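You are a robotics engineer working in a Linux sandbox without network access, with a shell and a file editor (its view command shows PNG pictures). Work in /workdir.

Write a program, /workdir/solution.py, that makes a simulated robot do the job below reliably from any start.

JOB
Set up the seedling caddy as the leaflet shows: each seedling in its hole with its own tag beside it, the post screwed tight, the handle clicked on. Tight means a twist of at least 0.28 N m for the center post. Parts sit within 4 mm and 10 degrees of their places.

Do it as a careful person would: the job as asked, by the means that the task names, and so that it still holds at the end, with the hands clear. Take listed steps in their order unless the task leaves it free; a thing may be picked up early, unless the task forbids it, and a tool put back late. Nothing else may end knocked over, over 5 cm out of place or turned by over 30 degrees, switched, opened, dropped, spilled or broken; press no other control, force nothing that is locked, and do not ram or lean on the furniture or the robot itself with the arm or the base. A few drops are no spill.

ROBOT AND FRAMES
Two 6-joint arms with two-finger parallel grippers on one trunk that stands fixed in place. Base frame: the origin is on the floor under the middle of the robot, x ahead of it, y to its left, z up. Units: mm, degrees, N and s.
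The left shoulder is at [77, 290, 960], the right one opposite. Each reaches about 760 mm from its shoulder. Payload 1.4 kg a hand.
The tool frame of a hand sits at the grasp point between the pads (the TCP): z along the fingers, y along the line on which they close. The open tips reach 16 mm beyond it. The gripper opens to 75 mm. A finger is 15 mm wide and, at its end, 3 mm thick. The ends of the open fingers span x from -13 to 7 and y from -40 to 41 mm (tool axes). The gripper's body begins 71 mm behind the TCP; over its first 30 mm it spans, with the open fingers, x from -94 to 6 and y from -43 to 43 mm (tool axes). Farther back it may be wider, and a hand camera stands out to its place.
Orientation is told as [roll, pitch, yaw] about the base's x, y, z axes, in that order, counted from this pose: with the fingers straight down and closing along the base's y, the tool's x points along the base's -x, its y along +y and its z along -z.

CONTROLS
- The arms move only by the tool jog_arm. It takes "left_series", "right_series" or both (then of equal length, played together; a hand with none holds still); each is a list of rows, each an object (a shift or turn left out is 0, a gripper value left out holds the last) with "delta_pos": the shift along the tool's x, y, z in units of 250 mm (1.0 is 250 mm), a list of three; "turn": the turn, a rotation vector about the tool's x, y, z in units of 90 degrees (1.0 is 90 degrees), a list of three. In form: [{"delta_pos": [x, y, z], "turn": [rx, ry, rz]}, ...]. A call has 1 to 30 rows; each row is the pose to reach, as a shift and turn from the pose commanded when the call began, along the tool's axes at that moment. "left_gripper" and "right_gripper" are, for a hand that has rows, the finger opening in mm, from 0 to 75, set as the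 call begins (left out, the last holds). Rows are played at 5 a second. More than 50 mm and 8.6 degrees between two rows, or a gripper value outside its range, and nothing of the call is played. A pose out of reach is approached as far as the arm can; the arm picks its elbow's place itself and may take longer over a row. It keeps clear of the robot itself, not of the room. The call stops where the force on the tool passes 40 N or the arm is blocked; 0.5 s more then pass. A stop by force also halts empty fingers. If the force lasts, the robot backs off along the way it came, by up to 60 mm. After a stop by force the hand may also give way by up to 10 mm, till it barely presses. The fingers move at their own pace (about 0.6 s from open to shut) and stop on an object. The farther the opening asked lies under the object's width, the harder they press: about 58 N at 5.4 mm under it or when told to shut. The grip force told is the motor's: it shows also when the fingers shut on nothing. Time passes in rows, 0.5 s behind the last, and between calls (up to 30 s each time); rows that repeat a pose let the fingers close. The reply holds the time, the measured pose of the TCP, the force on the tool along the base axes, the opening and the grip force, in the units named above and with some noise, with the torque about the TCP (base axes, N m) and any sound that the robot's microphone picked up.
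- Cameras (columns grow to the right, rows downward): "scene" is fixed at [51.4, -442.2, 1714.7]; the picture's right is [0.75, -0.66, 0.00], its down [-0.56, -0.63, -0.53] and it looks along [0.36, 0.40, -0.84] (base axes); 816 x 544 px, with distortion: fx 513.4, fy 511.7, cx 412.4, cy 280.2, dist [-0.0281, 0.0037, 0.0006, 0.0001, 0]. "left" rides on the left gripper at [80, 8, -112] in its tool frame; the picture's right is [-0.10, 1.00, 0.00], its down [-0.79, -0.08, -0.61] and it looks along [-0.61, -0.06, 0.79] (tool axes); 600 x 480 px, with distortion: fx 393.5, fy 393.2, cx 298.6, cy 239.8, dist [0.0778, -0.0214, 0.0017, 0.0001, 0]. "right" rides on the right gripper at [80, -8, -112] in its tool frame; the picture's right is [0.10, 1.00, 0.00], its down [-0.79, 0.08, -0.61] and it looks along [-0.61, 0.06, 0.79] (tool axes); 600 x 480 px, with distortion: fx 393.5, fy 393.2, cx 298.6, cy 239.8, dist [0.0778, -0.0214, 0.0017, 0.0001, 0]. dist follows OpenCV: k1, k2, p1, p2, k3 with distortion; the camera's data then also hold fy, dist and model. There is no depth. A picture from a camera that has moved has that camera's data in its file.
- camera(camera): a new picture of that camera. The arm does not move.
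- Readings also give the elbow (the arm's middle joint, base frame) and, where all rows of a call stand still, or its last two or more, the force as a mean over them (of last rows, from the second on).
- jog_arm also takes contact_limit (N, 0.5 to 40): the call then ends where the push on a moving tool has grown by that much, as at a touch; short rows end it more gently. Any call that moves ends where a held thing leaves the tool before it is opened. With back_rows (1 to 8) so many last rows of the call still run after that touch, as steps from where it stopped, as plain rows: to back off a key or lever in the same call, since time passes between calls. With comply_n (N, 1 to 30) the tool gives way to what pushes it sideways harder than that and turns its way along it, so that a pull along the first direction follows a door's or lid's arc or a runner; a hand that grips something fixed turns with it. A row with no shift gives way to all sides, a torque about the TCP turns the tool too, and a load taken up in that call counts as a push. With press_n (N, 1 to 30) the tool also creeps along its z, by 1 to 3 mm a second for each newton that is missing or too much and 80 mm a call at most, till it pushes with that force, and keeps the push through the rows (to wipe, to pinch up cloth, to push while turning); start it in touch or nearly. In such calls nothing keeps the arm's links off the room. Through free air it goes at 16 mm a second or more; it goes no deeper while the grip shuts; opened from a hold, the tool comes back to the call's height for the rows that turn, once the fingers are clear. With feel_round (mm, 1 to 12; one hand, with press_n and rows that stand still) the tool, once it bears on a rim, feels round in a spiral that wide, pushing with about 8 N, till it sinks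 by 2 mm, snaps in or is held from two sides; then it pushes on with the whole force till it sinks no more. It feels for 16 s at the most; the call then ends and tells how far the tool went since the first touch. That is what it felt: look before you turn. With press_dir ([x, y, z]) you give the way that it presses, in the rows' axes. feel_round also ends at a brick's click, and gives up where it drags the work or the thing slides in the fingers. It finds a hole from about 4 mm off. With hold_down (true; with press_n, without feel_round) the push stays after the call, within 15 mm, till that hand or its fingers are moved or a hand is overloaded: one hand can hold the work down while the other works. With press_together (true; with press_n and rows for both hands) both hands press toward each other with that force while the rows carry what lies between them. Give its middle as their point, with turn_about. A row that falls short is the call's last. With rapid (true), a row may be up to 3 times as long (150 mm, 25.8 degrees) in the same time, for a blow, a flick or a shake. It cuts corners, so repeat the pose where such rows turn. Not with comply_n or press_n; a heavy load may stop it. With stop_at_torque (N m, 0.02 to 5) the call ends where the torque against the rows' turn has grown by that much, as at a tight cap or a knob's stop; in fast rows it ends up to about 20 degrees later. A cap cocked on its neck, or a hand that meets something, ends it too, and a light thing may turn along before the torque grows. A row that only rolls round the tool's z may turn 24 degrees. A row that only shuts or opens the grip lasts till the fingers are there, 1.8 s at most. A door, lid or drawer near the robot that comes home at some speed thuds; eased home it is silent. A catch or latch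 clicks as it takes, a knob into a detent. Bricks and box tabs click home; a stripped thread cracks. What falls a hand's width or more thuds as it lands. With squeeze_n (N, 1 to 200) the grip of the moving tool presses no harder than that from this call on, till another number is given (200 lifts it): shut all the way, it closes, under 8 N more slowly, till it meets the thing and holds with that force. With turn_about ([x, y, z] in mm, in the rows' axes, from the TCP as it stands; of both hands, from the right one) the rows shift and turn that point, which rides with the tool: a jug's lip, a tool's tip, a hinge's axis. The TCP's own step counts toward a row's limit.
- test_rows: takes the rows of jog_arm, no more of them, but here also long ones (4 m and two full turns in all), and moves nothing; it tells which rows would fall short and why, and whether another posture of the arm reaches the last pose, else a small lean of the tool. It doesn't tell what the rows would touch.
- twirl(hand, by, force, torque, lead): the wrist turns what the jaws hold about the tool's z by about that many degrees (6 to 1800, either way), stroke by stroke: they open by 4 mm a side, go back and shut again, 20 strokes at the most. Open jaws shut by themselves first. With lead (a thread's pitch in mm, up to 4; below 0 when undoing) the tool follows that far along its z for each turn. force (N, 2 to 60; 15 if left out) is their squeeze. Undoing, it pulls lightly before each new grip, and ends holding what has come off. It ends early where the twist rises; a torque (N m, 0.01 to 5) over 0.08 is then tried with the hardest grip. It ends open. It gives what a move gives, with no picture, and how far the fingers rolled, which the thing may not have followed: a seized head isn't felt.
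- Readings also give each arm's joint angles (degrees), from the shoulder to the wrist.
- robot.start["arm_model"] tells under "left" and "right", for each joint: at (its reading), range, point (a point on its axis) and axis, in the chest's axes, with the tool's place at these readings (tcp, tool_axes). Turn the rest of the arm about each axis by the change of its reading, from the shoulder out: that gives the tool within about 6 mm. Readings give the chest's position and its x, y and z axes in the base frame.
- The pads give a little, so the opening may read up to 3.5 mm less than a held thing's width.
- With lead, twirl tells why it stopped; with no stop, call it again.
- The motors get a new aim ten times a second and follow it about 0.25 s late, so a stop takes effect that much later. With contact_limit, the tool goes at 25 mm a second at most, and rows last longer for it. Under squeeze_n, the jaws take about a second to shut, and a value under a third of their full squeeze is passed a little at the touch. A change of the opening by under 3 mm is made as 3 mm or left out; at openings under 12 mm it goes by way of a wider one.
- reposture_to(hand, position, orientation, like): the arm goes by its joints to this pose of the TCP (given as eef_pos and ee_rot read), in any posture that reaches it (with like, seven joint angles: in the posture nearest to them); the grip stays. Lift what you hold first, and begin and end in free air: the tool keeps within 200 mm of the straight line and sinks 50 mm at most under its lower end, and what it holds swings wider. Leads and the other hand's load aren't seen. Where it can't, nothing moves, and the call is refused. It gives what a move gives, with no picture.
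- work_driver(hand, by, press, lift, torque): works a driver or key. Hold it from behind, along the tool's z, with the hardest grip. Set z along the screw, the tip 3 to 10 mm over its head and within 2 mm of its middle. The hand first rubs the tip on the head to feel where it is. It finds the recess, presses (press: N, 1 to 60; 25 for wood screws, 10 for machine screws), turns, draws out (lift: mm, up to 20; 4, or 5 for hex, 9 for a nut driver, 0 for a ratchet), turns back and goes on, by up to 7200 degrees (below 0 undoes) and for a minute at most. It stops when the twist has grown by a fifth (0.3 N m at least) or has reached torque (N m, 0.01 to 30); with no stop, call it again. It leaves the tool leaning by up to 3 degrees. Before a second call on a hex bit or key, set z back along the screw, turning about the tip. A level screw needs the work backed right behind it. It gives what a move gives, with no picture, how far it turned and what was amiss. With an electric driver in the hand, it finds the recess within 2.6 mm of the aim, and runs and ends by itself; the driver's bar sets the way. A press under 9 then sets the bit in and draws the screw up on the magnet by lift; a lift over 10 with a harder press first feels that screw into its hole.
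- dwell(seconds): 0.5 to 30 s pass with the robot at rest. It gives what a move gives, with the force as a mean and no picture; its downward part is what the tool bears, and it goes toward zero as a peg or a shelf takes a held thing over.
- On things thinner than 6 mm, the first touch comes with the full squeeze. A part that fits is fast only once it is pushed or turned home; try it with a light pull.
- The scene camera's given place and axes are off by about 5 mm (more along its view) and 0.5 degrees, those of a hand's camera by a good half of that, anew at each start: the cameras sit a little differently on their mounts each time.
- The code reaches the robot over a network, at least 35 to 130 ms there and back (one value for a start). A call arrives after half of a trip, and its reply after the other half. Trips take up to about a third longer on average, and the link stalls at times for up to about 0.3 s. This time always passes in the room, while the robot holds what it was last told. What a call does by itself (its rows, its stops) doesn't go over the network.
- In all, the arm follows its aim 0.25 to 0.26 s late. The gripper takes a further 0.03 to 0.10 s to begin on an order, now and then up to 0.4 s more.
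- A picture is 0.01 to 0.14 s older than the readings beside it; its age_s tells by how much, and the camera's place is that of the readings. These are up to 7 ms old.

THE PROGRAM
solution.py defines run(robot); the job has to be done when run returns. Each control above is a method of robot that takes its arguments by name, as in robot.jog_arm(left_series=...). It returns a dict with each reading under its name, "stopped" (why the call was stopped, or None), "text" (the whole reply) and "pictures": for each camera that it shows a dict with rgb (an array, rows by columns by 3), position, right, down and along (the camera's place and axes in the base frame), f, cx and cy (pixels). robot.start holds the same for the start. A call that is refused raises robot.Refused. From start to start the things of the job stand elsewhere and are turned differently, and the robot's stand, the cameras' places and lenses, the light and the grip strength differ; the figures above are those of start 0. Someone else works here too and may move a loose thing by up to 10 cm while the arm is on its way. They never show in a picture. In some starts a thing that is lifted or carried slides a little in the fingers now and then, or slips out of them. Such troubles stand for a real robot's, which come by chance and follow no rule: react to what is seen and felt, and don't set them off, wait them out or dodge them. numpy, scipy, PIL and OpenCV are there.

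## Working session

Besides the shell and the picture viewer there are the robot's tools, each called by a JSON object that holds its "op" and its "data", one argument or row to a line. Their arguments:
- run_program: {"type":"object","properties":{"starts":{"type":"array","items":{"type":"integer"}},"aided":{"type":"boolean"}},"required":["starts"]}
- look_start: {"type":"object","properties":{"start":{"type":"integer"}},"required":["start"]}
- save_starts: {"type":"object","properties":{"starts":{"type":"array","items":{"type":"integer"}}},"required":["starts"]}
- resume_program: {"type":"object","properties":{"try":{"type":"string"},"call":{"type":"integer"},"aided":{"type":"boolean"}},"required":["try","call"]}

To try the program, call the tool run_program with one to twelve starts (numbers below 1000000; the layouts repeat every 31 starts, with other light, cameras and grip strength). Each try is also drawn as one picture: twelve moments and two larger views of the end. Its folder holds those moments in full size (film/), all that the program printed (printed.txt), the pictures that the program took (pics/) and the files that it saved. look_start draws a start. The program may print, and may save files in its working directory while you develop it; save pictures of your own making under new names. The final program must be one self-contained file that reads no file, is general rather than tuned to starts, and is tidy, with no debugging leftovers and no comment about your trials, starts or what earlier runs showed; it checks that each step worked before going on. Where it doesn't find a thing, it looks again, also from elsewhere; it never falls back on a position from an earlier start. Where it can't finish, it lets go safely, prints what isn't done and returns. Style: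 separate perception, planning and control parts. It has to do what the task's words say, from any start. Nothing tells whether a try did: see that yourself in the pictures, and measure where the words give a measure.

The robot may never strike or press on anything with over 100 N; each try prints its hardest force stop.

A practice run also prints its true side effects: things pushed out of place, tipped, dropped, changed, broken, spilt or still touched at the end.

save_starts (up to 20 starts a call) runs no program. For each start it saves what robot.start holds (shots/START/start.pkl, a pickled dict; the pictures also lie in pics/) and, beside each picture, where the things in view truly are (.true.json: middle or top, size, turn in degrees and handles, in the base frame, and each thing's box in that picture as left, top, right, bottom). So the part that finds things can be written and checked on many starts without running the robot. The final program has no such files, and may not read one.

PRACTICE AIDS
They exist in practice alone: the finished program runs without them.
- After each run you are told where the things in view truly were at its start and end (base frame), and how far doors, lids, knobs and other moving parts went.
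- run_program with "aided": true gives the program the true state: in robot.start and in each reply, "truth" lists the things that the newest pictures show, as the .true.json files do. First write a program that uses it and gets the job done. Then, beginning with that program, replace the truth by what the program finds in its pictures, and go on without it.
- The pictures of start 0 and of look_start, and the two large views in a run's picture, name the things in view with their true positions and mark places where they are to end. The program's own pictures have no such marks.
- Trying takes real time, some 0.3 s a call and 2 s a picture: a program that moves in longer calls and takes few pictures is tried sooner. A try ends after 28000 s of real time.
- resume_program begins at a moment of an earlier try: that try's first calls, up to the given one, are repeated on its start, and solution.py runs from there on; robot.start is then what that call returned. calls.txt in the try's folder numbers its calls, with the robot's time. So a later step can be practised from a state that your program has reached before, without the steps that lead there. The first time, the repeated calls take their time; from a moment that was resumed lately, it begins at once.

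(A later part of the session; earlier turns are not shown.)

```bash
cd /workdir/dev; ls src; wc -l src/*; cat build.sh; ls runs 2>/dev/null | tail -5; ls /workdir
```

```text
10_basics.py
20_shapes.py
30_kinematics.py
40_perception.py
45_calibration.py
47_world.py
50_planning.py
60_control.py
70_job.py
   101 src/10_basics.py
   310 src/20_shapes.py
    79 src/30_kinematics.py
   364 src/40_perception.py
   110 src/45_calibration.py
   368 src/47_world.py
   401 src/50_planning.py
   584 src/60_control.py
   196 src/70_job.py
  2513 total
#!/bin/sh
# build.sh [extra files...]  -> /workdir/solution.py ; always refreshes dev/sol.py
cd /workdir/dev
cat src/*.py > sol.py
cat sol.py "$@" > ../solution.py
__pycache__
dev
pics
runs
shots
solution.py
start0
tab.py
tab2.py
v
```

```bash
cd /workdir/dev; cat src/50_planning*
```

```text
# ---------------------------------------------------------------------------------------------------
# Planning: where to look from, how to grasp, and which way to go
# ---------------------------------------------------------------------------------------------------

STANDOFF = 50.0
LIFT = 35.0
HOVER = 20.0
NEVER = np.inf


class Obstacles:
    """Placed solids, for clearance tests."""

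    def __init__(self, placed):
        self.planes, bounds = [], []
        for solid, frame in placed:
            normals, corners = solid.planes[:, :3] @ frame[:3, :3].T, carry(frame, solid.corners)
            self.planes.append((normals.T, solid.planes[:, 3] - normals @ frame[:3, 3] + 3 * solid.soft))
            bounds.append((corners.min(0), corners.max(0)))
        self.low, self.high = np.moveaxis(np.array(bounds), 1, 0)

    def clearance(self, frames, skin, enough=15.0):
        """For each pose of a skin of points, its distance from the nearest solid, up to what is enough."""
        points = carry(frames.reshape(-1, 4, 4), skin)
        least = np.full(len(points), enough)
        near = np.all((points.min(1)[:, None] < self.high + enough) & (points.max(1)[:, None] > self.low - enough), -1)
        for index in np.flatnonzero(near.any(0)):
            chosen = np.flatnonzero(near[:, index])
            close = np.all((points[chosen] > self.low[index] - enough) & (points[chosen] < self.high[index] + enough), -1)
            rows, columns = np.nonzero(close)
            normals, offsets = self.planes[index]
            np.minimum.at(least, chosen[rows], (points[chosen[rows], columns] @ normals + offsets).max(1))
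        return least.reshape(frames.shape[:-2])


def lines(frames, ways, distances):
    """Each pose shifted along its way by each of the distances."""
    return pose(np.asarray(ways)[..., None, :] * np.asarray(distances, float)[:, None]) @ frames[..., None, :, :]


def extremes(points):
    return points[ConvexHull(points).vertices]


def shortfall(values, least, ample):
    """A cost of 1 at the least value that will do, falling to 0 at an ample one."""
    return np.where(values < least, NEVER, (np.clip(ample - values, 0, None) / (ample - least)) ** 2)


def cheapest(bounds, extra_cost):
    """The index and cost of the best choice, where extra costs are slow to get and never negative."""
    best = (None, NEVER)
    for index in np.argsort(bounds):
        if bounds[index] >= best[1]:
            break
        best = min(best, (index, bounds[index] + extra_cost(index)), key=lambda pair: pair[1])
    return best


def subdivided(side, corners, shift, angle):
    """Joint angles along straight lines through the corners, in steps of the tool no longer than given."""
    steps = [corners[:1]]
    for start, end in zip(corners, corners[1:]):
        tools = tool_at(side, np.linspace(start, end, 13))
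        changes = change_between(tools[:-1], tools[1:])
        count = int(np.ceil(12 * max(length(changes[:, :3]).max() / shift, length(changes[:, 3:]).max() / angle)))
        steps.append(np.linspace(start, end, count + 1)[1:])
    return np.vstack(steps)


def next_aim(aim, misses, leeway):
    """Shifts the aim toward where a hole most likely lies, after pecks that missed it at these offsets."""
    spots = np.column_stack(grid(np.linspace(-4, 4, 33), np.linspace(-4, 4, 33), [0])) * leeway
    chances = (1 + (length(spots) / (2 * leeway)) ** 2) ** -2
    for miss in misses:
        chances *= 1 - 0.9 * np.exp(-(length((spots - miss)[:, :2]) / leeway) ** 2)
    step = np.clip(0.7 * (spots[chances.argmax()] - misses[-1]) * (1, 1, 0), -2 * leeway, 2 * leeway)
    return np.clip(aim + step, -7 * leeway, 7 * leeway)


def off_centre(side, tools, point):
    """How far a point lies toward the border of the picture, which is at 1."""
    seen = carry(inverse(tools @ camera_mount(side)), point)
    across, down = np.degrees(np.arctan2(seen[..., 0], seen[..., 2])), np.degrees(np.arctan2(seen[..., 1], seen[..., 2]))
    return np.maximum(np.abs(across) / 35, np.abs(down + 6) / 24)


@dataclass(eq=False)
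class Berth:
    """A place for a thing: its equally good poses in the caddy's frame, and the lift at which it comes free there."""
    shape: Shape
    poses: np.ndarray
    depth: float = 0.0
    kind: str = None

    @classmethod
    def upright(cls, shape, place, depth, kind=None):
        return cls(shape, pose(place, rot(Z, np.arange(0, 360, shape.period or 15.0))), depth, kind)

    @property
    def name(self):
        return f"{self.kind} {self.shape.name}" if self.kind else self.shape.name

    def miss(self, caddy, frame):
        """How far a pose is from the berth: its middle across and above it (mm), and in angle."""
        changes = change_between(self.poses @ pose(self.shape.centre), inverse(caddy) @ frame @ pose(self.shape.centre))
        angle = length(changes[:, 3:]).min() if self.shape.period else angle_between(caddy[:3, 2], frame[:3, 2])
        return length(changes[0, :2]), changes[0, 2], angle

    def holds(self, caddy, thing):
        across, above, angle = self.miss(caddy, thing.frame)
        return not thing.held and thing.kind == self.kind and across < 5 and -6 < above < 3 and angle < self.shape.lean


POST_SEAT, THREAD, SNAP = PLATE_SEAT + HUB_TOP, 5.5, 1.5
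PLATE_BERTH = Berth.upright(PLATE, PLATE_SEAT * Z, STUD_TIP - PLATE_SEAT + 4)
CUP_BERTHS = [Berth.upright(CUP, (*at, TRAY_FLOOR), PLATE_SEAT - TRAY_FLOOR, kind) for at, kind in LEAFLET.items()]
TAG_BERTHS = [Berth.upright(TAG, (*at, PLATE_SEAT), SOCKET_TOP, kind) for at, kind in SOCKETS.items()]
POST_LOOSE, POST_BERTH = (Berth.upright(POST, (POST_SEAT + rise) * Z, STUD_TIP - POST_SEAT - rise) for rise in (THREAD, 0))
HANDLE_LOOSE, HANDLE_BERTH = (Berth.upright(HANDLE, (POST_SEAT + POST_SHOULDER + rise) * Z, POST_TOP - POST_SHOULDER - rise)
                              for rise in (SNAP, 0))
HANDLE_ANY_WAY = Berth(HANDLE, HANDLE_LOOSE.poses[0] @ pose(axes=rot(Z, np.arange(0, 360, 10.0))), HANDLE_LOOSE.depth)


@dataclass
class Transfer:
    """One carry: the arm, the tool in the thing's frame, where it ends, and the open hand's way at each end."""
    side: int
    grasp: np.ndarray
    berth: Berth
    goal: np.ndarray
    way_in: np.ndarray
    way_out: np.ndarray
    opening: float
    cost: float


class Station:
    """Rates the tool poses at which one arm takes a thing up or sets it down."""
    WAYS = np.array([0.0, 0.5, 1.0])
    GRAZE = 9.0

    def __init__(self, planner, side, thing, opening, rise=LIFT):
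        self.planner, self.side, self.shape, self.rise = planner, side, thing.shape, rise
        self.obstacles = Obstacles([(solid, shifted(frame, -self.GRAZE * Z) if solid in BENCH.solids[:2] else frame)
                                    for solid, frame in planner.world.solids(without=[thing])])
        self.open_hand = hand_skin(side, opening)
        self.extremes = extremes(self.open_hand)
        self.least_gap = -5 if thing.held else 1
        self.known = {}

    def bound(self, frames, grasps):
        """For each pose of the thing and each grasp, the cost that follows from the floor and the arm's posture."""
        tools = frames[..., None, :, :] @ grasps
        floors = carry(frames, self.shape.corners)[..., 2].min(-1, keepdims=True)
        costs = (angle_between(tools[..., :3, 2], -Z) / 50) ** 2
        heights = tools[..., 2, :3] @ self.extremes.T + tools[..., 2, 3:] - np.minimum(floors, BOARD_TOP)[..., None]
        costs += 2 * shortfall((heights + 9 * (self.extremes[:, 2] > 0)).min(-1), 6, 12)
        usable = costs < NEVER
        costs[usable] += 3 * shortfall(self.planner.room(self.side, lines(tools[usable], Z, (0, self.rise))).min(-1), 3, 20)
        return costs + self.planner.distaste(self.side, tools)

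    def rate(self, frame, grasp):
        """The cost of how tight it is there, and the best way for the open hand to come or go."""
        tool = frame @ grasp
        key = np.round(tool[:3] * (30, 30, 30, 1)).astype(int).tobytes()
            self.known[key] = self.examine(frame, tool)

    def examine(self, frame, tool):
        if self.obstacles.clearance(tool, self.open_hand, 2.0) < 1.5:
            return NEVER, Z
        ways = unit(np.outer(self.WAYS, Z) - np.outer(1 - self.WAYS, tool[:3, 2]))
        stops = lines(tool, ways, (0, 8, 18, 32, STANDOFF))
        gaps = self.obstacles.clearance(stops, self.open_hand, 12.0)
        own = Obstacles([(solid, frame) for solid in self.shape.solids]).clearance(stops, self.open_hand, 4.0)
        costs = 4 * shortfall(gaps.min(1), 1.5, 9) + shortfall(gaps[:, -1], 4, 12) + shortfall(own.min(1), self.least_gap, 4)
        costs += shortfall(self.planner.room(self.side, stops).min(1), 2, 8)
        costs += 2 * np.clip(off_centre(self.side, stops[:, -1], carry(frame, self.shape.centre)) - 0.5, 0, 1) ** 2
        rise = self.obstacles.clearance(lines(tool, Z, (15, LIFT)), hand_skin(self.side, self.shape.width), 8.0)
        return costs.min() + 2 * shortfall(rise.min(), 1.5, 8), ways[costs.argmin()]


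class Errand:
    """Plans how one thing gets to a berth: in one carry, or with stopovers at which it is grasped anew.

    A makeshift errand also considers the spare grasps, and opens the fingers less.
    """
    REGRASP, MOST_CARRIES = 3.0, 3

    def __init__(self, planner, thing, berth, holder, makeshift=False):
        shape = thing.shape
        self.world, self.thing, self.berth = planner.world, thing, berth
        self.opening = shape.width + 9 if makeshift else shape.opening
        self.stations = [Station(planner, side, thing, self.opening, max(LIFT, berth.depth + HOVER)) for side in SIDES.values()]
        present = [inverse(thing.in_tool)[None]] if thing.held else []
        self.grasps = np.vstack([*present, shape.grasps, *(shape.spare_grasps if makeshift else ())])
        self.holds = list(itertools.product(self.stations, self.grasps))
        self.holder = holder

    def plan(self):
        """The first carry, with the cost of the whole errand; None if there is no way."""
        direct = self.search([], NEVER)
        if self.thing.settled or direct and direct.cost < self.REGRASP + 2:
            return direct
        return self.search(self.stopovers(), direct.cost if direct else NEVER) or direct

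    def search(self, stopovers, limit):
        """Takes the cheapest chain by the bounds and looks at it closely, till one bears the close look."""
        ends = [(None, None)] + [(berth, goal) for berth in (self.berth, *stopovers) for goal in berth.poses]
        frames = np.array([self.thing.frame] + [self.world.caddy @ goal for _, goal in ends[1:]])
        costs = np.hstack([station.bound(frames, self.grasps) for station in self.stations])
        ways = {}
        if self.thing.held:
            present = 0 if self.holder == self.stations[0].side else len(self.grasps)
            costs[0] = np.where(np.arange(len(self.holds)) == present, 0, NEVER)
            ways[0, present] = Z
        while True:
            cost, chain = self.cheapest_chain(costs)
            if cost >= limit:
                return None
            if all(link in ways for link in chain):
                (station, grasp), end = self.holds[chain[0][1]], ends[chain[1][0]]
                return Transfer(station.side, grasp, *end, ways[chain[0]], ways[chain[1]], self.opening, cost)
            for place, hold in set(chain) - set(ways):
                station, grasp = self.holds[hold]
                extra, ways[place, hold] = station.rate(frames[place], grasp)
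                costs[place, hold] += extra

    def cheapest_chain(self, costs):
        """The cost and the pairs of place and hold, from row 0 of the table to one of the berth's rows."""
        first_stop = 1 + len(self.berth.poses)
        waiting = np.where(np.arange(len(costs)) < first_stop, 0.0, NEVER)
        waiting[0], stages = NEVER, []
        for _ in range(self.MOST_CARRIES if first_stop < len(costs) else 1):
            open_rows = np.flatnonzero(waiting < NEVER)
            totals = costs[open_rows] + waiting[open_rows, None]
            onward = costs + totals.min(0)
            stages.append((onward.argmin(1), open_rows[totals.argmin(0)]))
            waiting[first_stop:] = onward[first_stop:].min(1) + self.REGRASP
        place, chain = 0, []
        for holds, places in reversed(stages):
            if not 0 < place < first_stop:
                chain += [(place, holds[place]), (places[holds[place]], holds[place])]
                place = chain[-1][0]
        return onward[0].min(), chain

    def stopovers(self):
        """Free holes and sockets, and free places on the board."""
        shape, bench, caddy = self.thing.shape, self.world.bench, self.world.caddy
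        obstacles = self.stations[0].obstacles
        free = [Berth(shape, other.poses[::1 if shape.period else 6], other.depth) for other in CUP_BERTHS + TAG_BERTHS
                if other.shape is shape and other is not self.berth
                and all(other.miss(caddy, thing.frame)[0] > 30 or thing.held for thing in self.world.all(shape))]
        free += [HANDLE_ANY_WAY] * (shape is HANDLE)
        x, y = grid(np.arange(-150, 91, 60), np.arange(-360, 361, 60))
        places = np.column_stack([x, y, 0 * x])
        spots, standing = carry(bench, places)[:, None, :2], obstacles.high[:, 2] > BOARD_TOP + 2
        gaps = length(spots - np.clip(spots, obstacles.low[standing, :2], obstacles.high[standing, :2])).min(1)
        places = places[(gaps > shape.radius + 15) & (x > shape.radius - 195)]
        return free + [Berth(shape, inverse(caddy) @ bench @ shifted(shape.resting(rest.tilt, np.arange(0, 360, 30.0)), place))
                       for place in places[::1 + len(places) // 14] for rest in shape.rests if rest.steady]


class Planner:
    MARGIN = 22.0
    RAISING = np.array([0, -1, 0, 1, 0, 0])
    SIGHT = rot(Y, -24) @ Z
    SWEEP_STEP, SWEEP_STEPS = 6.0, 27

    def __init__(self, world):
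        self.world, self.calibration = world, world.calibration
        self.shunned = {1: [], -1: []}

    def distaste(self, side, tools):
        """A cost for tool poses near those at which the arm has failed."""
        costs = np.zeros(tools.shape[:-2])
        for failed in self.shunned[side]:
            turned = 3 - np.sum(tools[..., :3, :3] * failed[:3, :3], (-1, -2))
            costs += 4 * np.exp(-turned / np.radians(25) ** 2 - (length((tools - failed)[..., :3, 3]) / 30) ** 2)
        return costs

    def room(self, side, tools):
        return room_left(self.calibration.readings_for(side, tools))

    def tools(self, side, joints):
        return self.calibration.tool(Stance(side, joints, joints, 0))

    def park(self, side):
        return joints_for(side, pose((258, 473 * side, 1000), hand_axes(40 * side, 10)))

    def route(self, side, start, end, skin, without=()):
        """Corners of a clear way between two sets of joint readings, raised as little as will do; None if there is none."""
        obstacles = Obstacles(self.world.solids(without))
        at_ends = obstacles.clearance(self.tools(side, np.array([start, end])), skin, self.MARGIN)
        best = (-NEVER, None)
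        for rises in sorted(itertools.product((0, 4, 9, 15, 23, 33), repeat=2), key=sum):
            raised = np.array([start, end]) + np.outer(rises, self.RAISING)
            corners = np.array([start, *np.clip(raised, np.minimum(raised, LOWEST + 3), np.maximum([start, end], HIGHEST - 3)), end])
            tools = self.tools(side, subdivided(side, corners, 14, 4))
            run = np.concatenate([[0], np.cumsum(length(np.diff(tools[:, :3, 3], axis=0)))])
            needed = np.minimum(self.MARGIN, np.minimum(at_ends[0] + run / 4, at_ends[1] + (run[-1] - run) / 4) - 2)
            gaps = obstacles.clearance(tools, skin, self.MARGIN)
            if np.all(gaps >= needed):
                return corners
            best = max(best, ((gaps - np.minimum(needed, 8)).min(), corners), key=lambda pair: pair[0])
        return best[1] if best[0] >= 0 else None

    def lookout(self, side, target, distance, earlier, floor, without, toward):
        """A tool pose from which the camera sees a point, unlike the earlier camera places; None if there is none."""
        def dislike(sights, _):
            repeats = sum(shortfall(angle_between(sights, eye - target), -1, 35) for eye in earlier)
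            return 2 * repeats + (angle_between(sights, toward) / 35) ** 2

        return self.best_view(side, target + 12 * np.array([X, -X, Y, -Y, Z]), [distance], floor, without, dislike)

    def side_view(self, side, thing, mouth):
        """A tool pose from which the free arm sees a held thing's foot, across the line of sight of the holding arm."""
        own_sight = unit(self.calibration.camera(self.world.bystander)[:3, 3] - mouth)
        wrist = carry(self.calibration.tool(self.world.bystander), WRIST_TO_TOOL)

        def dislike(sights, tools):
            costs = 4 * (unit(sights) @ own_sight) ** 2 + ((length(sights) - 200) / 130) ** 2
            costs += ((angle_between(sights, Z) - 55) / 15) ** 2
            costs += 2 * shortfall(length(carry(tools, extremes(hand_skin(side, 75))) - wrist).min(-1), 100, 150)
            face_on = np.abs(unit(sights) @ thing.frame[:3, 0])
            return costs + (shortfall(face_on, EDGE_ON + 0.05, 0.4) + 6 * face_on ** 2 if thing.shape.thin else 0)

        foot = mouth + np.vstack([np.outer(np.arange(2, 40, 6), Z), 5 * X + 2 * Z, -5 * X + 2 * Z])
        return self.best_view(side, foot, np.arange(230, 441, 30), BOARD_TOP, [thing], dislike)

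    def best_view(self, side, points, distances, floor, without, dislike):
        """The tool pose with a free view of the points whose line from them to the camera is least disliked."""
        azimuths, tilts, distances = grid(np.arange(-180, 180, 15), np.arange(-30, 61, 7.5), distances)
        axes = hand_axes(azimuths, tilts)
        sights = -distances[:, None] * (axes @ self.SIGHT)
        eyes = points.mean(0) + sights
        tools = pose(eyes - axes @ camera_mount(side)[:3, 3], axes)
        costs = 2 * shortfall(self.room(side, tools), 4, 25) + dislike(sights, tools) + self.distaste(side, tools)
        costs[tools[:, 2, 3] < floor] = NEVER
        placed, obstacles, skin = self.world.solids(without), Obstacles(self.world.solids()), hand_skin(side, 75)

        def hindrance(index):
            hidden = blocked(eyes[index], points, placed).mean()
            return 3 * hidden + shortfall(obstacles.clearance(tools[index], skin, 35.0), 20, 35)

        index, cost = cheapest(costs, hindrance)
        return tools[index] if cost < NEVER else None

    def escape(self, side, tool, skin, without):
        """The tool pose to which a hand gets away most freely."""
        homeward = unit((shoulder(side) - tool[:3, 3]) * (1, 1, 0))
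        ways = unit(np.array([Z, Z - tool[:3, 2], -tool[:3, 2], Z + homeward / 2]))
        stops = lines(tool, ways, (10, 25, STANDOFF))
        merits = Obstacles(self.world.solids(without)).clearance(stops, skin, 8.0).sum(1) - np.arange(4) / 2
        return stops[np.argmax(merits + 5 * np.minimum(self.room(side, stops).min(1) - 2, 0)), -1]

    def free_shift(self, shift):
        """As much of a shift of the caddy as the things round it allow."""
        base, shares = self.world.base, np.linspace(0, 1, 11)
        outline = crease(rounded(98, 122, 12, 3 - PLATE_SEAT), 8)[:, :3]
        skin = np.vstack([outline + rise * Z for rise in (0, 13, 26)])
        gaps = Obstacles(self.world.solids(self.world.riders())).clearance(lines(base.frame, shift, shares), skin, 2.5)
        return shift * shares[np.cumprod(gaps >= min(gaps[0], 2.0)).sum() - 1]

    def sweep(self, post):
        """The arm and the longest clockwise run of tool poses round an upright post's origin."""
        choices = []
        for side, tilt in itertools.product(SIDES.values(), range(0, 51, 10)):
            station = Station(self, side, post, POST.opening)
            grasps = grips(hand_axes(np.arange(720, 0, -self.SWEEP_STEP), tilt), POST_GRIP * Z, 6)
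            tools = shifted(grasps, post.frame[:3, 3])
            free = self.room(side, tools) > 8
            free[free] = station.obstacles.clearance(tools[free], station.open_hand, 8.0) > 5 if free.any() else False
            run = max(np.split(grasps, np.flatnonzero(~free)), key=len)[1:]
            spare = max(0, len(run) - self.SWEEP_STEPS)
            choices.append((len(run) - spare - tilt / 8, side, run[spare // 2:][:self.SWEEP_STEPS]))
        _, side, run = max(choices, key=lambda choice: choice[0])
        if len(run) < 6:
            raise Trouble("no hand can turn the post")
        return side, run

    def push(self, point, without):
        """The arm and the tool pose with which the shut fingers best push down on a point."""
        azimuths, tilts = grid(np.arange(0, 360, 10), np.arange(0, 61, 5))
        axes = hand_axes(azimuths, tilts)
        tools = grips(axes, point - np.minimum(tilts / 5, 6)[:, None] * axes[:, :, 0], 0)
        obstacles, choices = Obstacles(self.world.solids(without)), []
        for side in SIDES.values():
            costs = (tilts / 40) ** 2
            costs += 2 * shortfall(self.room(side, lines(tools, Z, (0, LIFT))).min(1), 3, 20)
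            skin = hand_skin(side, 0)
            index, cost = cheapest(costs, lambda index: shortfall(obstacles.clearance(tools[index], skin, 20.0), 8, 20))
            choices.append((cost, side, index))
        cost, side, index = min(choices, key=lambda choice: choice[0])
        if cost == NEVER:
            raise Trouble("no hand can push there")
        return side, tools[index]
```

```bash
cd /workdir/dev; cat src/60_control*
```

```text
# ---------------------------------------------------------------------------------------------------
# Control: the joints are springs with friction, so commands lead the wanted readings and shake them loose
# ---------------------------------------------------------------------------------------------------

class Arm:
    FRICTION = np.array([0.25, 1.0, 0.6, 0.8, 0.45, 0.45])
    STIFFNESS = np.radians([80, 75, 80, 14, 13, 13])
    DITHER = np.array([0.3, 1.3, -0.9, 1.1, 0.6, 0.7])
    ROWS = 30

    def __init__(self, robot, hand, calibration):
        self.robot, self.hand, self.side, self.calibration = robot, hand, SIDES[hand], calibration
        self.reply = robot.start
        self.command, self.command_known = self.read, False
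        self.droop = np.array([0, -0.2, -0.25, 0, 0, 0])
        self.sounds = ""

    def reading(self, name):
        return self.reply[f"{self.hand}_{name}"]

    @property
    def read(self):
        axes = Rotation.from_euler("xyz", self.reading("ee_rot"), degrees=True).as_matrix() @ FINGERS_DOWN
        return joints_for(self.side, pose(self.reading("eef_pos"), axes))

    @property
    def opening(self):
        return self.reading("grip_width")

    @property
    def stance(self):
        return Stance(self.side, self.read, self.command, self.opening)

    @property
    def tool(self):
        return self.calibration.tool(self.stance)

    def readings_for(self, tools):
        return np.clip(self.calibration.readings_for(self.side, tools), LOWEST - 3, HIGHEST)

    def take_picture(self):
        picture = self.robot.camera(camera=self.hand)["pictures"][self.hand]
        axes = Rotation.from_matrix(np.column_stack([picture[name] for name in ("right", "down", "along")])).as_matrix()
        read = joints_for(self.side, pose(picture["position"], axes) @ inverse(camera_mount(self.side)))
        command = np.clip(self.command, read - 2 * self.FRICTION, read + 2 * self.FRICTION)
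        return View(picture), Stance(self.side, read, command, self.opening)

    def reset_command(self):
        """Commands the present pose outright. Rows count from the command, which is unknown after a stop."""
        self.command = self.read
        with contextlib.suppress(self.robot.Refused):
            self.reply = self.robot.reposture_to(hand=self.hand, position=self.reading("eef_pos"),
                                                 orientation=self.reading("ee_rot"), like=self.reading("joint angles"))
            self.command_known = True

    def play(self, commands, opening=None, **options):
        """Plays joint commands as rows."""
        commands = self.playable(np.clip(commands, LOWEST - 6, HIGHEST + 1))
        if opening is not None:
            options[f"{self.hand}_gripper"] = float(np.clip(opening, 0, 75))
        for first in range(0, len(commands), self.ROWS):
            chunk = commands[first:first + self.ROWS]
            steps = inverse(tool_at(self.side, self.command)) @ tool_at(self.side, chunk)
            options[f"{self.hand}_series"] = [{"delta_pos": (step[:3, 3] / 250).tolist(), "turn": (turn_of(step) / 90).tolist()}
                                              for step in steps]
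            self.reply, self.command = self.robot.jog_arm(**options), chunk[-1]
            self.sounds += self.reply.get("heard") or ""
            stop = self.reply["stopped"] or "it cannot get there" * ("out of reach" in self.reply["text"])
            if stop:
                self.command, self.command_known = self.read, "now the measured one" in stop
                if "torque grew" in stop:
                    return
                raise Trouble(f"the {self.hand} arm stopped: {stop}")

    def follow(self, legs, extra=0.0, **options):
        """Passes through runs of joint readings, leading each joint by its friction and pausing between the runs."""
        commands = [self.command[None]]
        for leg in legs:
            if len(leg) > 1:
                lead = self.FRICTION * np.tanh(np.gradient(leg, axis=0) * (len(leg) - 1) / 0.5)
                commands += [leg + self.droop + extra + 0.9 * lead]
        commands += [commands[-1][-1:]]
        self.play(np.vstack(commands[1:]), **options)

    def playable(self, commands):
        """The commands, with more of them where a row would be too long."""
        pairs = np.stack([np.vstack([self.command, commands[:-1]]), commands], 1)
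        return np.vstack([np.vstack([subdivided(self.side, pair, 45, 7.5)[1:-1], pair[1]]) for pair in pairs])

    def travel(self, corners):
        if not self.command_known:
            self.reset_command()
        self.follow([subdivided(self.side, pair, 32, 6) for pair in np.stack([corners[:-1], corners[1:]], 1)])

    def slide(self, *tools, step=7.0):
        """Moves the tool along straight lines."""
        legs = []
        for start, end in zip((self.tool, *tools), tools):
            change = change_between(start, end)
            count = int(np.ceil(max(length(change[:3]) / step, length(change[3:]) / 4)))
            legs.append(self.readings_for(nudged(start, np.linspace(0, 1, count + 1)[:, None] * change)))
        self.follow(legs)

    def shake(self, commands, strengths):
        """Plays each command with a swing of the dither, to and fro by turns."""
        swings = np.outer(strengths * (-1) ** np.arange(len(strengths)), self.DITHER)
        self.play(np.repeat(commands + swings, 2, 0))

    def settle(self, tool, tolerance=1.0, point=np.zeros(3), tries=3):
        """Brings a point that rides with the tool to its place, within the tolerance if it can."""
        wanted = self.readings_for(tool)
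        for _ in range(tries):
            if length((carry(self.tool, point) - carry(tool, point)) * (1, 1, 0.5)) < tolerance:
                break
            self.shake(wanted + self.droop, np.linspace(1, 0.5, 6))
            self.droop = np.clip(self.droop + 0.3 * (wanted - self.read), -self.FRICTION / 2, self.FRICTION / 2)

    def effort(self, joints, point, push):
        """How far the joints must be commanded beyond their readings to push down on a point."""
        true = joints + self.calibration.joint_errors(self.side, joints)
        return joint_torques(self.side, true, point, -push * Z) / self.STIFFNESS

    def lean(self, command):
        """Eases the command over to another while the hand is held in place by what it touches."""
        steps = subdivided(self.side, np.array([self.command, command]), 12, 3)
        self.play(np.vstack([steps[1:], command]))

    def wiggle(self, tool, point):
        """Shakes the hand toward a pose, with a light push down on a point that rides with it."""
        joints = self.readings_for(tool)
        self.shake(joints + self.effort(joints, carry(tool, point), 1.5), np.linspace(1, 0.5, 4))

    def step_back(self):
        """Draws the hand back from what it looks at, as far as that goes."""
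        with contextlib.suppress(Trouble):
            self.play([joints_for(self.side, tool_at(self.side, self.command) @ pose(-30 * Planner.SIGHT))])

    def relax(self):
        self.lean(self.read)

    def pause(self, seconds):
        self.reply = self.robot.dwell(seconds=seconds)

    def set_fingers(self, opening, squeeze=200.0):
        """Opens or shuts the fingers, and waits till they rest."""
        self.play(np.tile(self.command, (5, 1)), opening, squeeze_n=squeeze)
        for _ in range(6):
            before = self.opening
            if abs(before - opening) < 3:
                break
            self.play(np.tile(self.command, (3, 1)))
            if abs(self.opening - before) < 0.4:
                break


class Worker:
    """Looks, fetches and sets down, with one arm at a time."""

    def __init__(self, robot):
        self.world = World()
        self.planner = Planner(self.world)
        self.arms = {side: Arm(robot, hand, self.world.calibration) for hand, side in SIDES.items()}
        self.arm = self.arms[1]
        self.held = self.plan = self.source = self.taken_by = None
        self.spotter_out, self.refusals, self.slides = False, 0, 0

    @property
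    def skin(self):
        hand = hand_skin(self.arm.side, self.arm.opening)
        return np.vstack([hand, carry(self.held.in_tool, self.held.shape.skin)]) if self.held else hand

    def look(self):
        """Takes a picture into the world. One that surprises is taken again, since the arm may still have swayed."""
        for again in (True, False):
            observer = Observer(self.world, *self.arm.take_picture())
            observer.observe()
            if not (again and observer.surprised):
                return observer.view.eye
            self.arm.pause(2)

    def failure(self, tool, message):
        """A trouble after which plans keep away from a tool pose."""
        self.planner.shunned[self.arm.side].append(tool)
        return Trouble(message)

    def use(self, side):
        if side != self.arm.side:
            self.park()
            self.arm = self.arms[side]

    def park(self):
        self.travel(self.planner.park(self.arm.side))

    def travel(self, joints):
        for _ in range(3):
            corners = self.planner.route(self.arm.side, self.arm.read, joints, self.skin, [self.held])
            if corners is not None:
                return self.arm.travel(corners)
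            self.withdraw([self.held])
        raise Trouble("the hand has no clear way")

    def go(self, tool, opening=None):
        """Travels to a tool pose. The fingers narrow before the way, or widen after it."""
        if opening is not None and opening < self.arm.opening - 3:
            self.arm.set_fingers(opening)
        self.travel(self.arm.readings_for(tool))
        if opening is not None and opening > self.arm.opening + 3:
            self.arm.set_fingers(opening)

    def view(self, target, distance, earlier, without=(), toward=Z):
        """Looks at a point from somewhere new, with the arm in use if that can."""
        floor = BOARD_TOP + 140 * any(map(self.world.lacks, STOCK))
        for side in (self.arm.side,) if self.held else (self.arm.side, -self.arm.side):
            tool = self.planner.lookout(side, target, distance, earlier, floor, [*without, self.held], toward)
            if tool is not None:
                self.use(side)
                self.go(tool, None if self.held else 75)
                earlier.append(self.look())
                return

    @contextlib.contextmanager
    def other_arm(self):
        """Changes to the free arm for a while. The arm in use stands still with what it holds."""
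        arm, held = self.arm, self.held
        if held:
            held.frame = arm.tool @ held.in_tool
        self.world.stand_by(arm.stance)
        self.arm, self.held = self.arms[-arm.side], None
        try:
            yield
        finally:
            self.arm, self.held = arm, held
            self.world.stand_by(None)

    def call_spotter(self):
        """Sends the free arm to where it sees the held thing and the mouth of its berth from the side, if it can."""
        thing, mouth = self.held, carry(self.world.caddy @ self.plan.goal, self.plan.berth.depth * Z)
        with self.other_arm():
            tool = self.planner.side_view(self.arm.side, thing, mouth)
            if tool is not None:
                self.spotter_out = True
                self.go(tool)

    def dismiss_spotter(self):
        if self.spotter_out:
            with self.other_arm():
                self.park()
            self.spotter_out = False

    def check(self):
        """Looks at the caddy, with the spotter if there is one."""
        with self.other_arm() if self.spotter_out else contextlib.nullcontext():
            self.look()

    def transfer(self, thing, berth):
        for makeshift in (False, True):
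            plan = Errand(self.planner, thing, berth, self.arm.side, makeshift).plan()
            if plan:
                return plan
        raise Trouble(f"there is no way to bring the {thing.name} to its place")

    def preview(self, thing, berth):
        """Looks at a berth from where the hand will be, for a thing that will hide it."""
        plan = self.transfer(thing, berth)
        self.use(plan.side)
        self.go(shifted(self.world.caddy @ plan.goal @ plan.grasp, (berth.depth + 25) * Z), 75)
        self.look()

    def approach(self, thing, berth):
        """Brings the open hand before a thing and looks at it there, till the plan suits what is seen."""
        for _ in range(4):
            plan, planned = self.transfer(thing, berth), inverse(self.world.bench) @ thing.frame
            tool = thing.frame @ plan.grasp
            self.use(plan.side)
            self.go(shifted(tool, STANDOFF * plan.way_in), plan.opening)
            self.look()
            if not self.world.just_saw(thing) or thing.kind != berth.kind:
                thing.doubted = True
                raise self.failure(tool, f"the {berth.name} is not where it was")
            change = change_between(self.world.bench @ planned, thing.frame)
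            if length(change[:3]) < 6 and length(change[3:]) < 6:
                return plan
        raise self.failure(tool, f"the {thing.name} is not seen in one place")

    def grips(self, shape):
        return 0.75 * shape.width < self.arm.opening < shape.width + 3

    def grip(self, thing, berth):
        """Shuts the fingers on a thing in a way that suits its berth. Returns the plan."""
        plan = self.approach(thing, berth)
        arm, tool = self.arm, thing.frame @ plan.grasp
        arm.slide(tool)
        arm.settle(tool, 1.8)
        arm.set_fingers(0, thing.shape.squeeze)
        if not self.grips(thing.shape):
            thing.doubted = True
            raise self.failure(tool, f"the fingers missed the {thing.name}")
        return plan

    def let_go(self, plan):
        self.arm.relax()
        self.arm.set_fingers(plan.opening)
        self.held = None
        self.world.touch_caddy(0.6)
        self.arm.slide(shifted(self.arm.tool, STANDOFF * plan.way_out))
        self.look()

    def take(self, thing, berth):
        self.plan = self.grip(thing, berth)
        self.source = Berth(thing.shape, (inverse(self.world.caddy) @ thing.frame)[None], HOLDER_TOP * (thing.shape is TAG))
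        tool = thing.frame @ self.plan.grasp
        off_aim = carry(inverse(self.arm.tool), tool[:3, 3]) * (1, 0, 1)
        thing.in_tool = thing.taken = thing.gripped = thing.sighted = shifted(inverse(self.plan.grasp), off_aim)
        self.held, self.taken_by, self.refusals, self.slides = thing, self.plan, 0, 0
        for arm in self.arms.values():
            arm.sounds = ""
        self.arm.slide(shifted(tool, LIFT * Z))
        self.look()

    def drag(self, thing, shift, rise):
        """Slides the caddy by one of its parts. Pulling up by some rise keeps it from tipping."""
        goal = inverse(self.world.caddy) @ shifted(thing.frame, shift)
        plan = self.grip(thing, Berth(thing.shape, goal[None]))
        arm, start = self.arm, self.arm.tool
        shift = (self.world.caddy @ goal - thing.frame)[:3, 3]
        arm.slide(shifted(start, rise * Z), shifted(start, shift + rise * Z), step=5)
        arm.settle(shifted(start, shift + rise * Z), 1.5)
        arm.slide(shifted(start, shift))
        self.world.move_caddy(pose((arm.tool - start)[:3, 3] * (1, 1, 0)))
        self.let_go(plan)

    def hover(self, height):
        """The tool pose that holds the thing so high over its goal."""
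        return shifted(self.world.caddy @ self.plan.goal, height * Z) @ inverse(self.held.in_tool)

    def offset(self):
        """Where the held thing is, counted from its goal."""
        return (self.arm.tool @ self.held.in_tool - self.world.caddy @ self.plan.goal)[:3, 3]

    def has_slid(self):
        """Whether the held thing has left the planned grasp. One that keeps seeming to is given more leeway."""
        change = change_between(self.plan.grasp, inverse(self.held.in_tool))
        return max(length(change[:3]), length(change[3:])) > max(6, 3 * self.slides)

    def replan(self, berth):
        """Plans anew for the held thing. No plan is left if there is no way."""
        self.plan, self.slides = None, self.slides + 1
        self.plan = self.transfer(self.held, berth)

    def carry_over(self, berth):
        """Brings the held thing over its goal, and plans anew if it has slid in the fingers."""
        for _ in range(6):
            if not self.grips(self.held.shape):
                raise Trouble(f"the {self.held.name} has slipped out")
            if self.has_slid():
                self.replan(berth)
            self.go(self.hover(self.plan.berth.depth + HOVER))
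            self.look()
            if self.world.base.doubted:
                raise Trouble("the caddy is not where it was")
            if not self.has_slid() and length(self.offset()[:2]) < 25:
                return
        raise Trouble(f"the {self.held.name} keeps sliding")

    def sunk(self):
        """How far the held thing is below the mouth of its berth."""
        return self.plan.berth.depth - self.offset()[2]

    def peck(self, aim):
        """Lowers the held thing onto the mouth of its berth. A snug one that begins to sink is wiggled in."""
        arm = self.arm
        arm.slide(shifted(self.hover(self.plan.berth.depth - 9), aim), step=4.5)
        print("     peck", aim[:2], self.offset()[:2], self.sunk(), arm.reading("contact_force"))
        if self.held.shape.snug and 1.2 < self.sunk() < 5:
            arm.wiggle(shifted(arm.tool, -6 * Z), self.held.in_tool[:3, 3])
            print("     wiggled", self.offset()[:2], self.sunk(), arm.reading("contact_force"))
        if self.spotter_out:
            self.check()
            tell(self.held, "spotted"); print("     seen", self.offset()[:2], self.sunk())

    def enter(self):
        """Pecks round the mouth of a berth till the held thing goes in."""
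        arm, shape, depth = self.arm, self.held.shape, self.plan.berth.depth
        arm.slide(self.hover(depth + 6))
        if shape.needs_spotter:
            self.call_spotter()
        if self.spotter_out:
            self.check()
            tell(self.held, "spotted"); print("     hover", self.offset() - depth * Z)
        misses, aim = [], np.zeros(3)
        for count in range(1, 25):
            if self.has_slid():
                raise Trouble(f"the {self.held.name} has slid in the fingers")
            if not misses:
                arm.settle(self.hover(depth + 6), 0.7 * shape.leeway, self.held.in_tool[:3, 3])
            self.peck(aim)
            beside = np.any(np.abs(self.offset()[:2]) > shape.astray)
            if self.sunk() > min(4.5, 0.55 * depth) and not beside:
                return
            misses.append(self.offset())
            up = shifted(arm.tool, (11 + self.sunk()) * Z) if beside else shifted(self.hover(depth + 11), aim)
            aim = next_aim(aim, misses, shape.leeway)
            arm.slide(up, shifted(self.hover(depth + 11), aim))
            if count % shape.pecks_per_look == 0:
                self.world.touch_caddy(0.5)
                self.check()
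        raise self.failure(self.hover(0), f"the {self.held.name} does not go in")

    def is_down(self):
        """Whether the held thing is at its goal. One that seems to be below it is not where it is taken to be."""
        deepest = -6.5 if self.held.shape.yields else -4.5
        return length(self.offset()) < 6.5 and self.offset()[2] > deepest and not self.held.doubted

    def lower(self):
        """Lowers the held thing till it bears. If it is not in its place it is kept, unless that goes on happening."""
        self.arm.slide(self.hover(-3))
        self.arm.wiggle(self.hover(-3), self.held.in_tool[:3, 3])
        print("     down", self.offset(), self.arm.reading("contact_force"))
        if not self.is_down():
            self.check()
            print("     down again", self.offset()); tell(self.held)
        if not self.is_down() and self.refusals < 2:
            self.refusals += 1
            raise self.failure(self.hover(0), f"the {self.held.name} does not go down into its place")

    def set_down(self, berth):
        self.carry_over(berth)
        thing, plan = self.held, self.plan
        if plan.berth.depth:
            self.enter()
        self.lower()
        self.world.put(thing, self.world.caddy @ plan.goal, spread_of((2, 2, 1.5), (2, 2, 3)))
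        self.let_go(plan)
        if self.spotter_out:
            self.check()
        self.dismiss_spotter()

    def lay_aside(self):
        """Sets the held thing down wherever that is easiest."""
        thing, side = self.held, self.arm.side
        berths = [self.source, *Errand(self.planner, thing, self.source, side).stopovers()]
        plans = [Errand(self.planner, thing, berth, side).search([], NEVER) for berth in berths]
        self.plan = min(filter(None, plans), key=lambda plan: plan.cost, default=None)
        if self.plan:
            self.set_down(self.plan.berth)
        else:
            self.hand_back()

    def hand_back(self):
        """Lets the held thing go where it was taken, with the hand as it was then."""
        frame = self.world.caddy @ self.source.poses[0]
        tool, sunk = frame @ self.taken_by.grasp, self.held.in_tool
        floors = [carry(tool @ in_tool, self.held.shape.corners)[:, 2].min() for in_tool in (inverse(self.taken_by.grasp), sunk)]
        tool = shifted(tool, (floors[0] - floors[1]) * Z)
        self.go(shifted(tool, LIFT * Z))
        self.arm.slide(tool)
        self.world.put(self.held, frame, ASKEW)
        self.let_go(dataclasses.replace(self.taken_by, way_out=self.taken_by.way_in))

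    def recover(self):
        """After a trouble: notes a lost thing, and gets the hand clear."""
        arm, other, thing = self.arm, self.arms[-self.arm.side], self.held
        if self.spotter_out:
            self.planner.shunned[other.side].append(other.tool)
            other.step_back()
        if not arm.command_known:
            arm.reset_command()
        arm.relax()
        if thing and thing.held and not self.grips(thing.shape):
            below = (*carry(arm.tool @ thing.in_tool, thing.shape.centre)[:2], BOARD_TOP)
            self.world.put(thing, shifted(thing.shape.resting(thing.shape.rests[0].tilt, 0.0), below), ASKEW)
        if not (thing and thing.held):
            self.held = None
            arm.set_fingers(max(arm.opening + 12, 30))
        if self.world.base:
            self.world.touch_caddy(2)
        self.dismiss_spotter()
        self.withdraw([self.held])

    def withdraw(self, without):
        self.arm.slide(self.planner.escape(self.arm.side, self.arm.tool, self.skin, without))


class Fitter(Worker):
    """Also screws the post and presses the handle on."""
    TWIST_STOP, TWIST, TWIST_SQUEEZE, HOLD_DOWN, MOST_TURNS = 0.45, 0.55, 42.0, 9.0, 8
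    PUSHES = (12, 18, 24, 29, 34)

    def screw(self, post):
        """Turns the post stroke by stroke till it is tight."""
        side, grasps = self.planner.sweep(post)
        span = self.planner.SWEEP_STEP * (len(grasps) - 1)
        self.use(side)
        middle = shifted(grasps[len(grasps) // 2], post.frame[:3, 3])
        self.go(self.planner.escape(side, middle, hand_skin(side, POST.opening), [post]), POST.opening)
        self.look()
        self.arm.slide(self.post_axis(post) @ grasps[len(grasps) // 2])
        for _ in range(int(self.MOST_TURNS * 360 / span)):
            self.arm.follow([self.arc(self.post_axis(post), grasps[0], 0, 7)])
            self.look()
            tell(post, "stroke")
            tight = self.stroke(self.post_axis(post), grasps[0], span)
            self.world.touch_caddy(1.5)
            if tight:
                self.withdraw([post])
                self.look()
                return
        raise Trouble("the post does not get tight")

    def post_axis(self, post):
        if not self.world.just_saw(post):
            raise Trouble("the post is not seen on the stud")
        height = np.clip(carry(inverse(self.world.caddy), post.frame[:3, 3])[2], POST_SEAT, POST_SEAT + THREAD)
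        return pose(carry(self.world.caddy, height * Z))

    def swing(self, grasp):
        """How far the hand has come round, clockwise from a grasp."""
        return wrapped(heading(grasp[:3, 1]) - heading(self.arm.tool[:3, 1]) - 90) + 90

    def arc(self, axis, grasp, end, step):
        angles = np.linspace(self.swing(grasp), end, int(abs(end - self.swing(grasp)) / step) + 2)
        return self.arm.readings_for(axis @ pose(axes=rot(Z, -angles)) @ grasp)

    def stroke(self, axis, grasp, span):
        """Grips, turns and lets go. Returns whether the post is tight."""
        arm, tight = self.arm, False

        def twist(end, step, **options):
            """Turns while pushing down, which keeps the caddy from turning along. Returns the twist at the end."""
            joints = self.arc(axis, grasp, min(end, span), step)
            push = arm.effort(joints, carry(axis, POST_GRIP * Z), self.HOLD_DOWN)
            arm.follow([joints], push, **options)
            print("     twist", self.swing(grasp), arm.reading("torque"), arm.reading("contact_force"), arm.opening)
            return arm.reading("torque")[2]

        if length((arm.tool - axis @ grasp)[:3, 3]) > 6:
            arm.slide(axis @ grasp)
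        arm.settle(axis @ grasp, 2.0)
        arm.set_fingers(0, self.TWIST_SQUEEZE)
        if not self.grips(POST):
            raise Trouble("the fingers missed the post")
        for _ in range(30):
            if tight or self.swing(grasp) > span - 8:
                break
            felt = twist(self.swing(grasp) + 5, 2.5)
            tight = felt > self.TWIST
            if felt < self.TWIST / 2:
                twist(span, self.planner.SWEEP_STEP, stop_at_torque=self.TWIST_STOP)
        arm.relax()
        arm.set_fingers(POST.opening)
        return tight

    def press(self, handle):
        """Pushes on the handle with the shut fingertips, harder and harder till it clicks."""
        side, tool = self.planner.push(carry(handle.frame, HANDLE_TOP * Z), [handle])
        on_handle = inverse(pose(carry(handle.frame, HANDLE_TOP * Z))) @ tool
        self.use(side)
        arm = self.arm
        self.go(shifted(tool, LIFT * Z), 40)
        self.look()
        if not self.world.just_saw(handle):
            raise Trouble("the handle is not seen on the post")
        top = carry(self.world.caddy @ HANDLE_LOOSE.poses[0], HANDLE_TOP * Z)
        tool = shifted(on_handle, top)
        arm.set_fingers(0, 20)
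        arm.slide(shifted(tool, 4 * Z))
        arm.settle(shifted(tool, 4 * Z), 1.5, FINGERTIP * Z)
        joints = arm.readings_for(shifted(tool, -2 * Z))
        for push in self.PUSHES:
            arm.lean(joints + arm.effort(joints, top, push))
            print("     push", push, off(arm, tool, FINGERTIP * Z), arm.reading("contact_force"))
            if self.clicked:
                break
        arm.relax()
        self.world.touch_caddy(1.5)
        arm.slide(shifted(tool, LIFT * Z))
        arm.set_fingers(40)
        self.look()

    @property
    def clicked(self):
        return any(sound in arm.sounds for arm in self.arms.values() for sound in ("snap", "click"))
```

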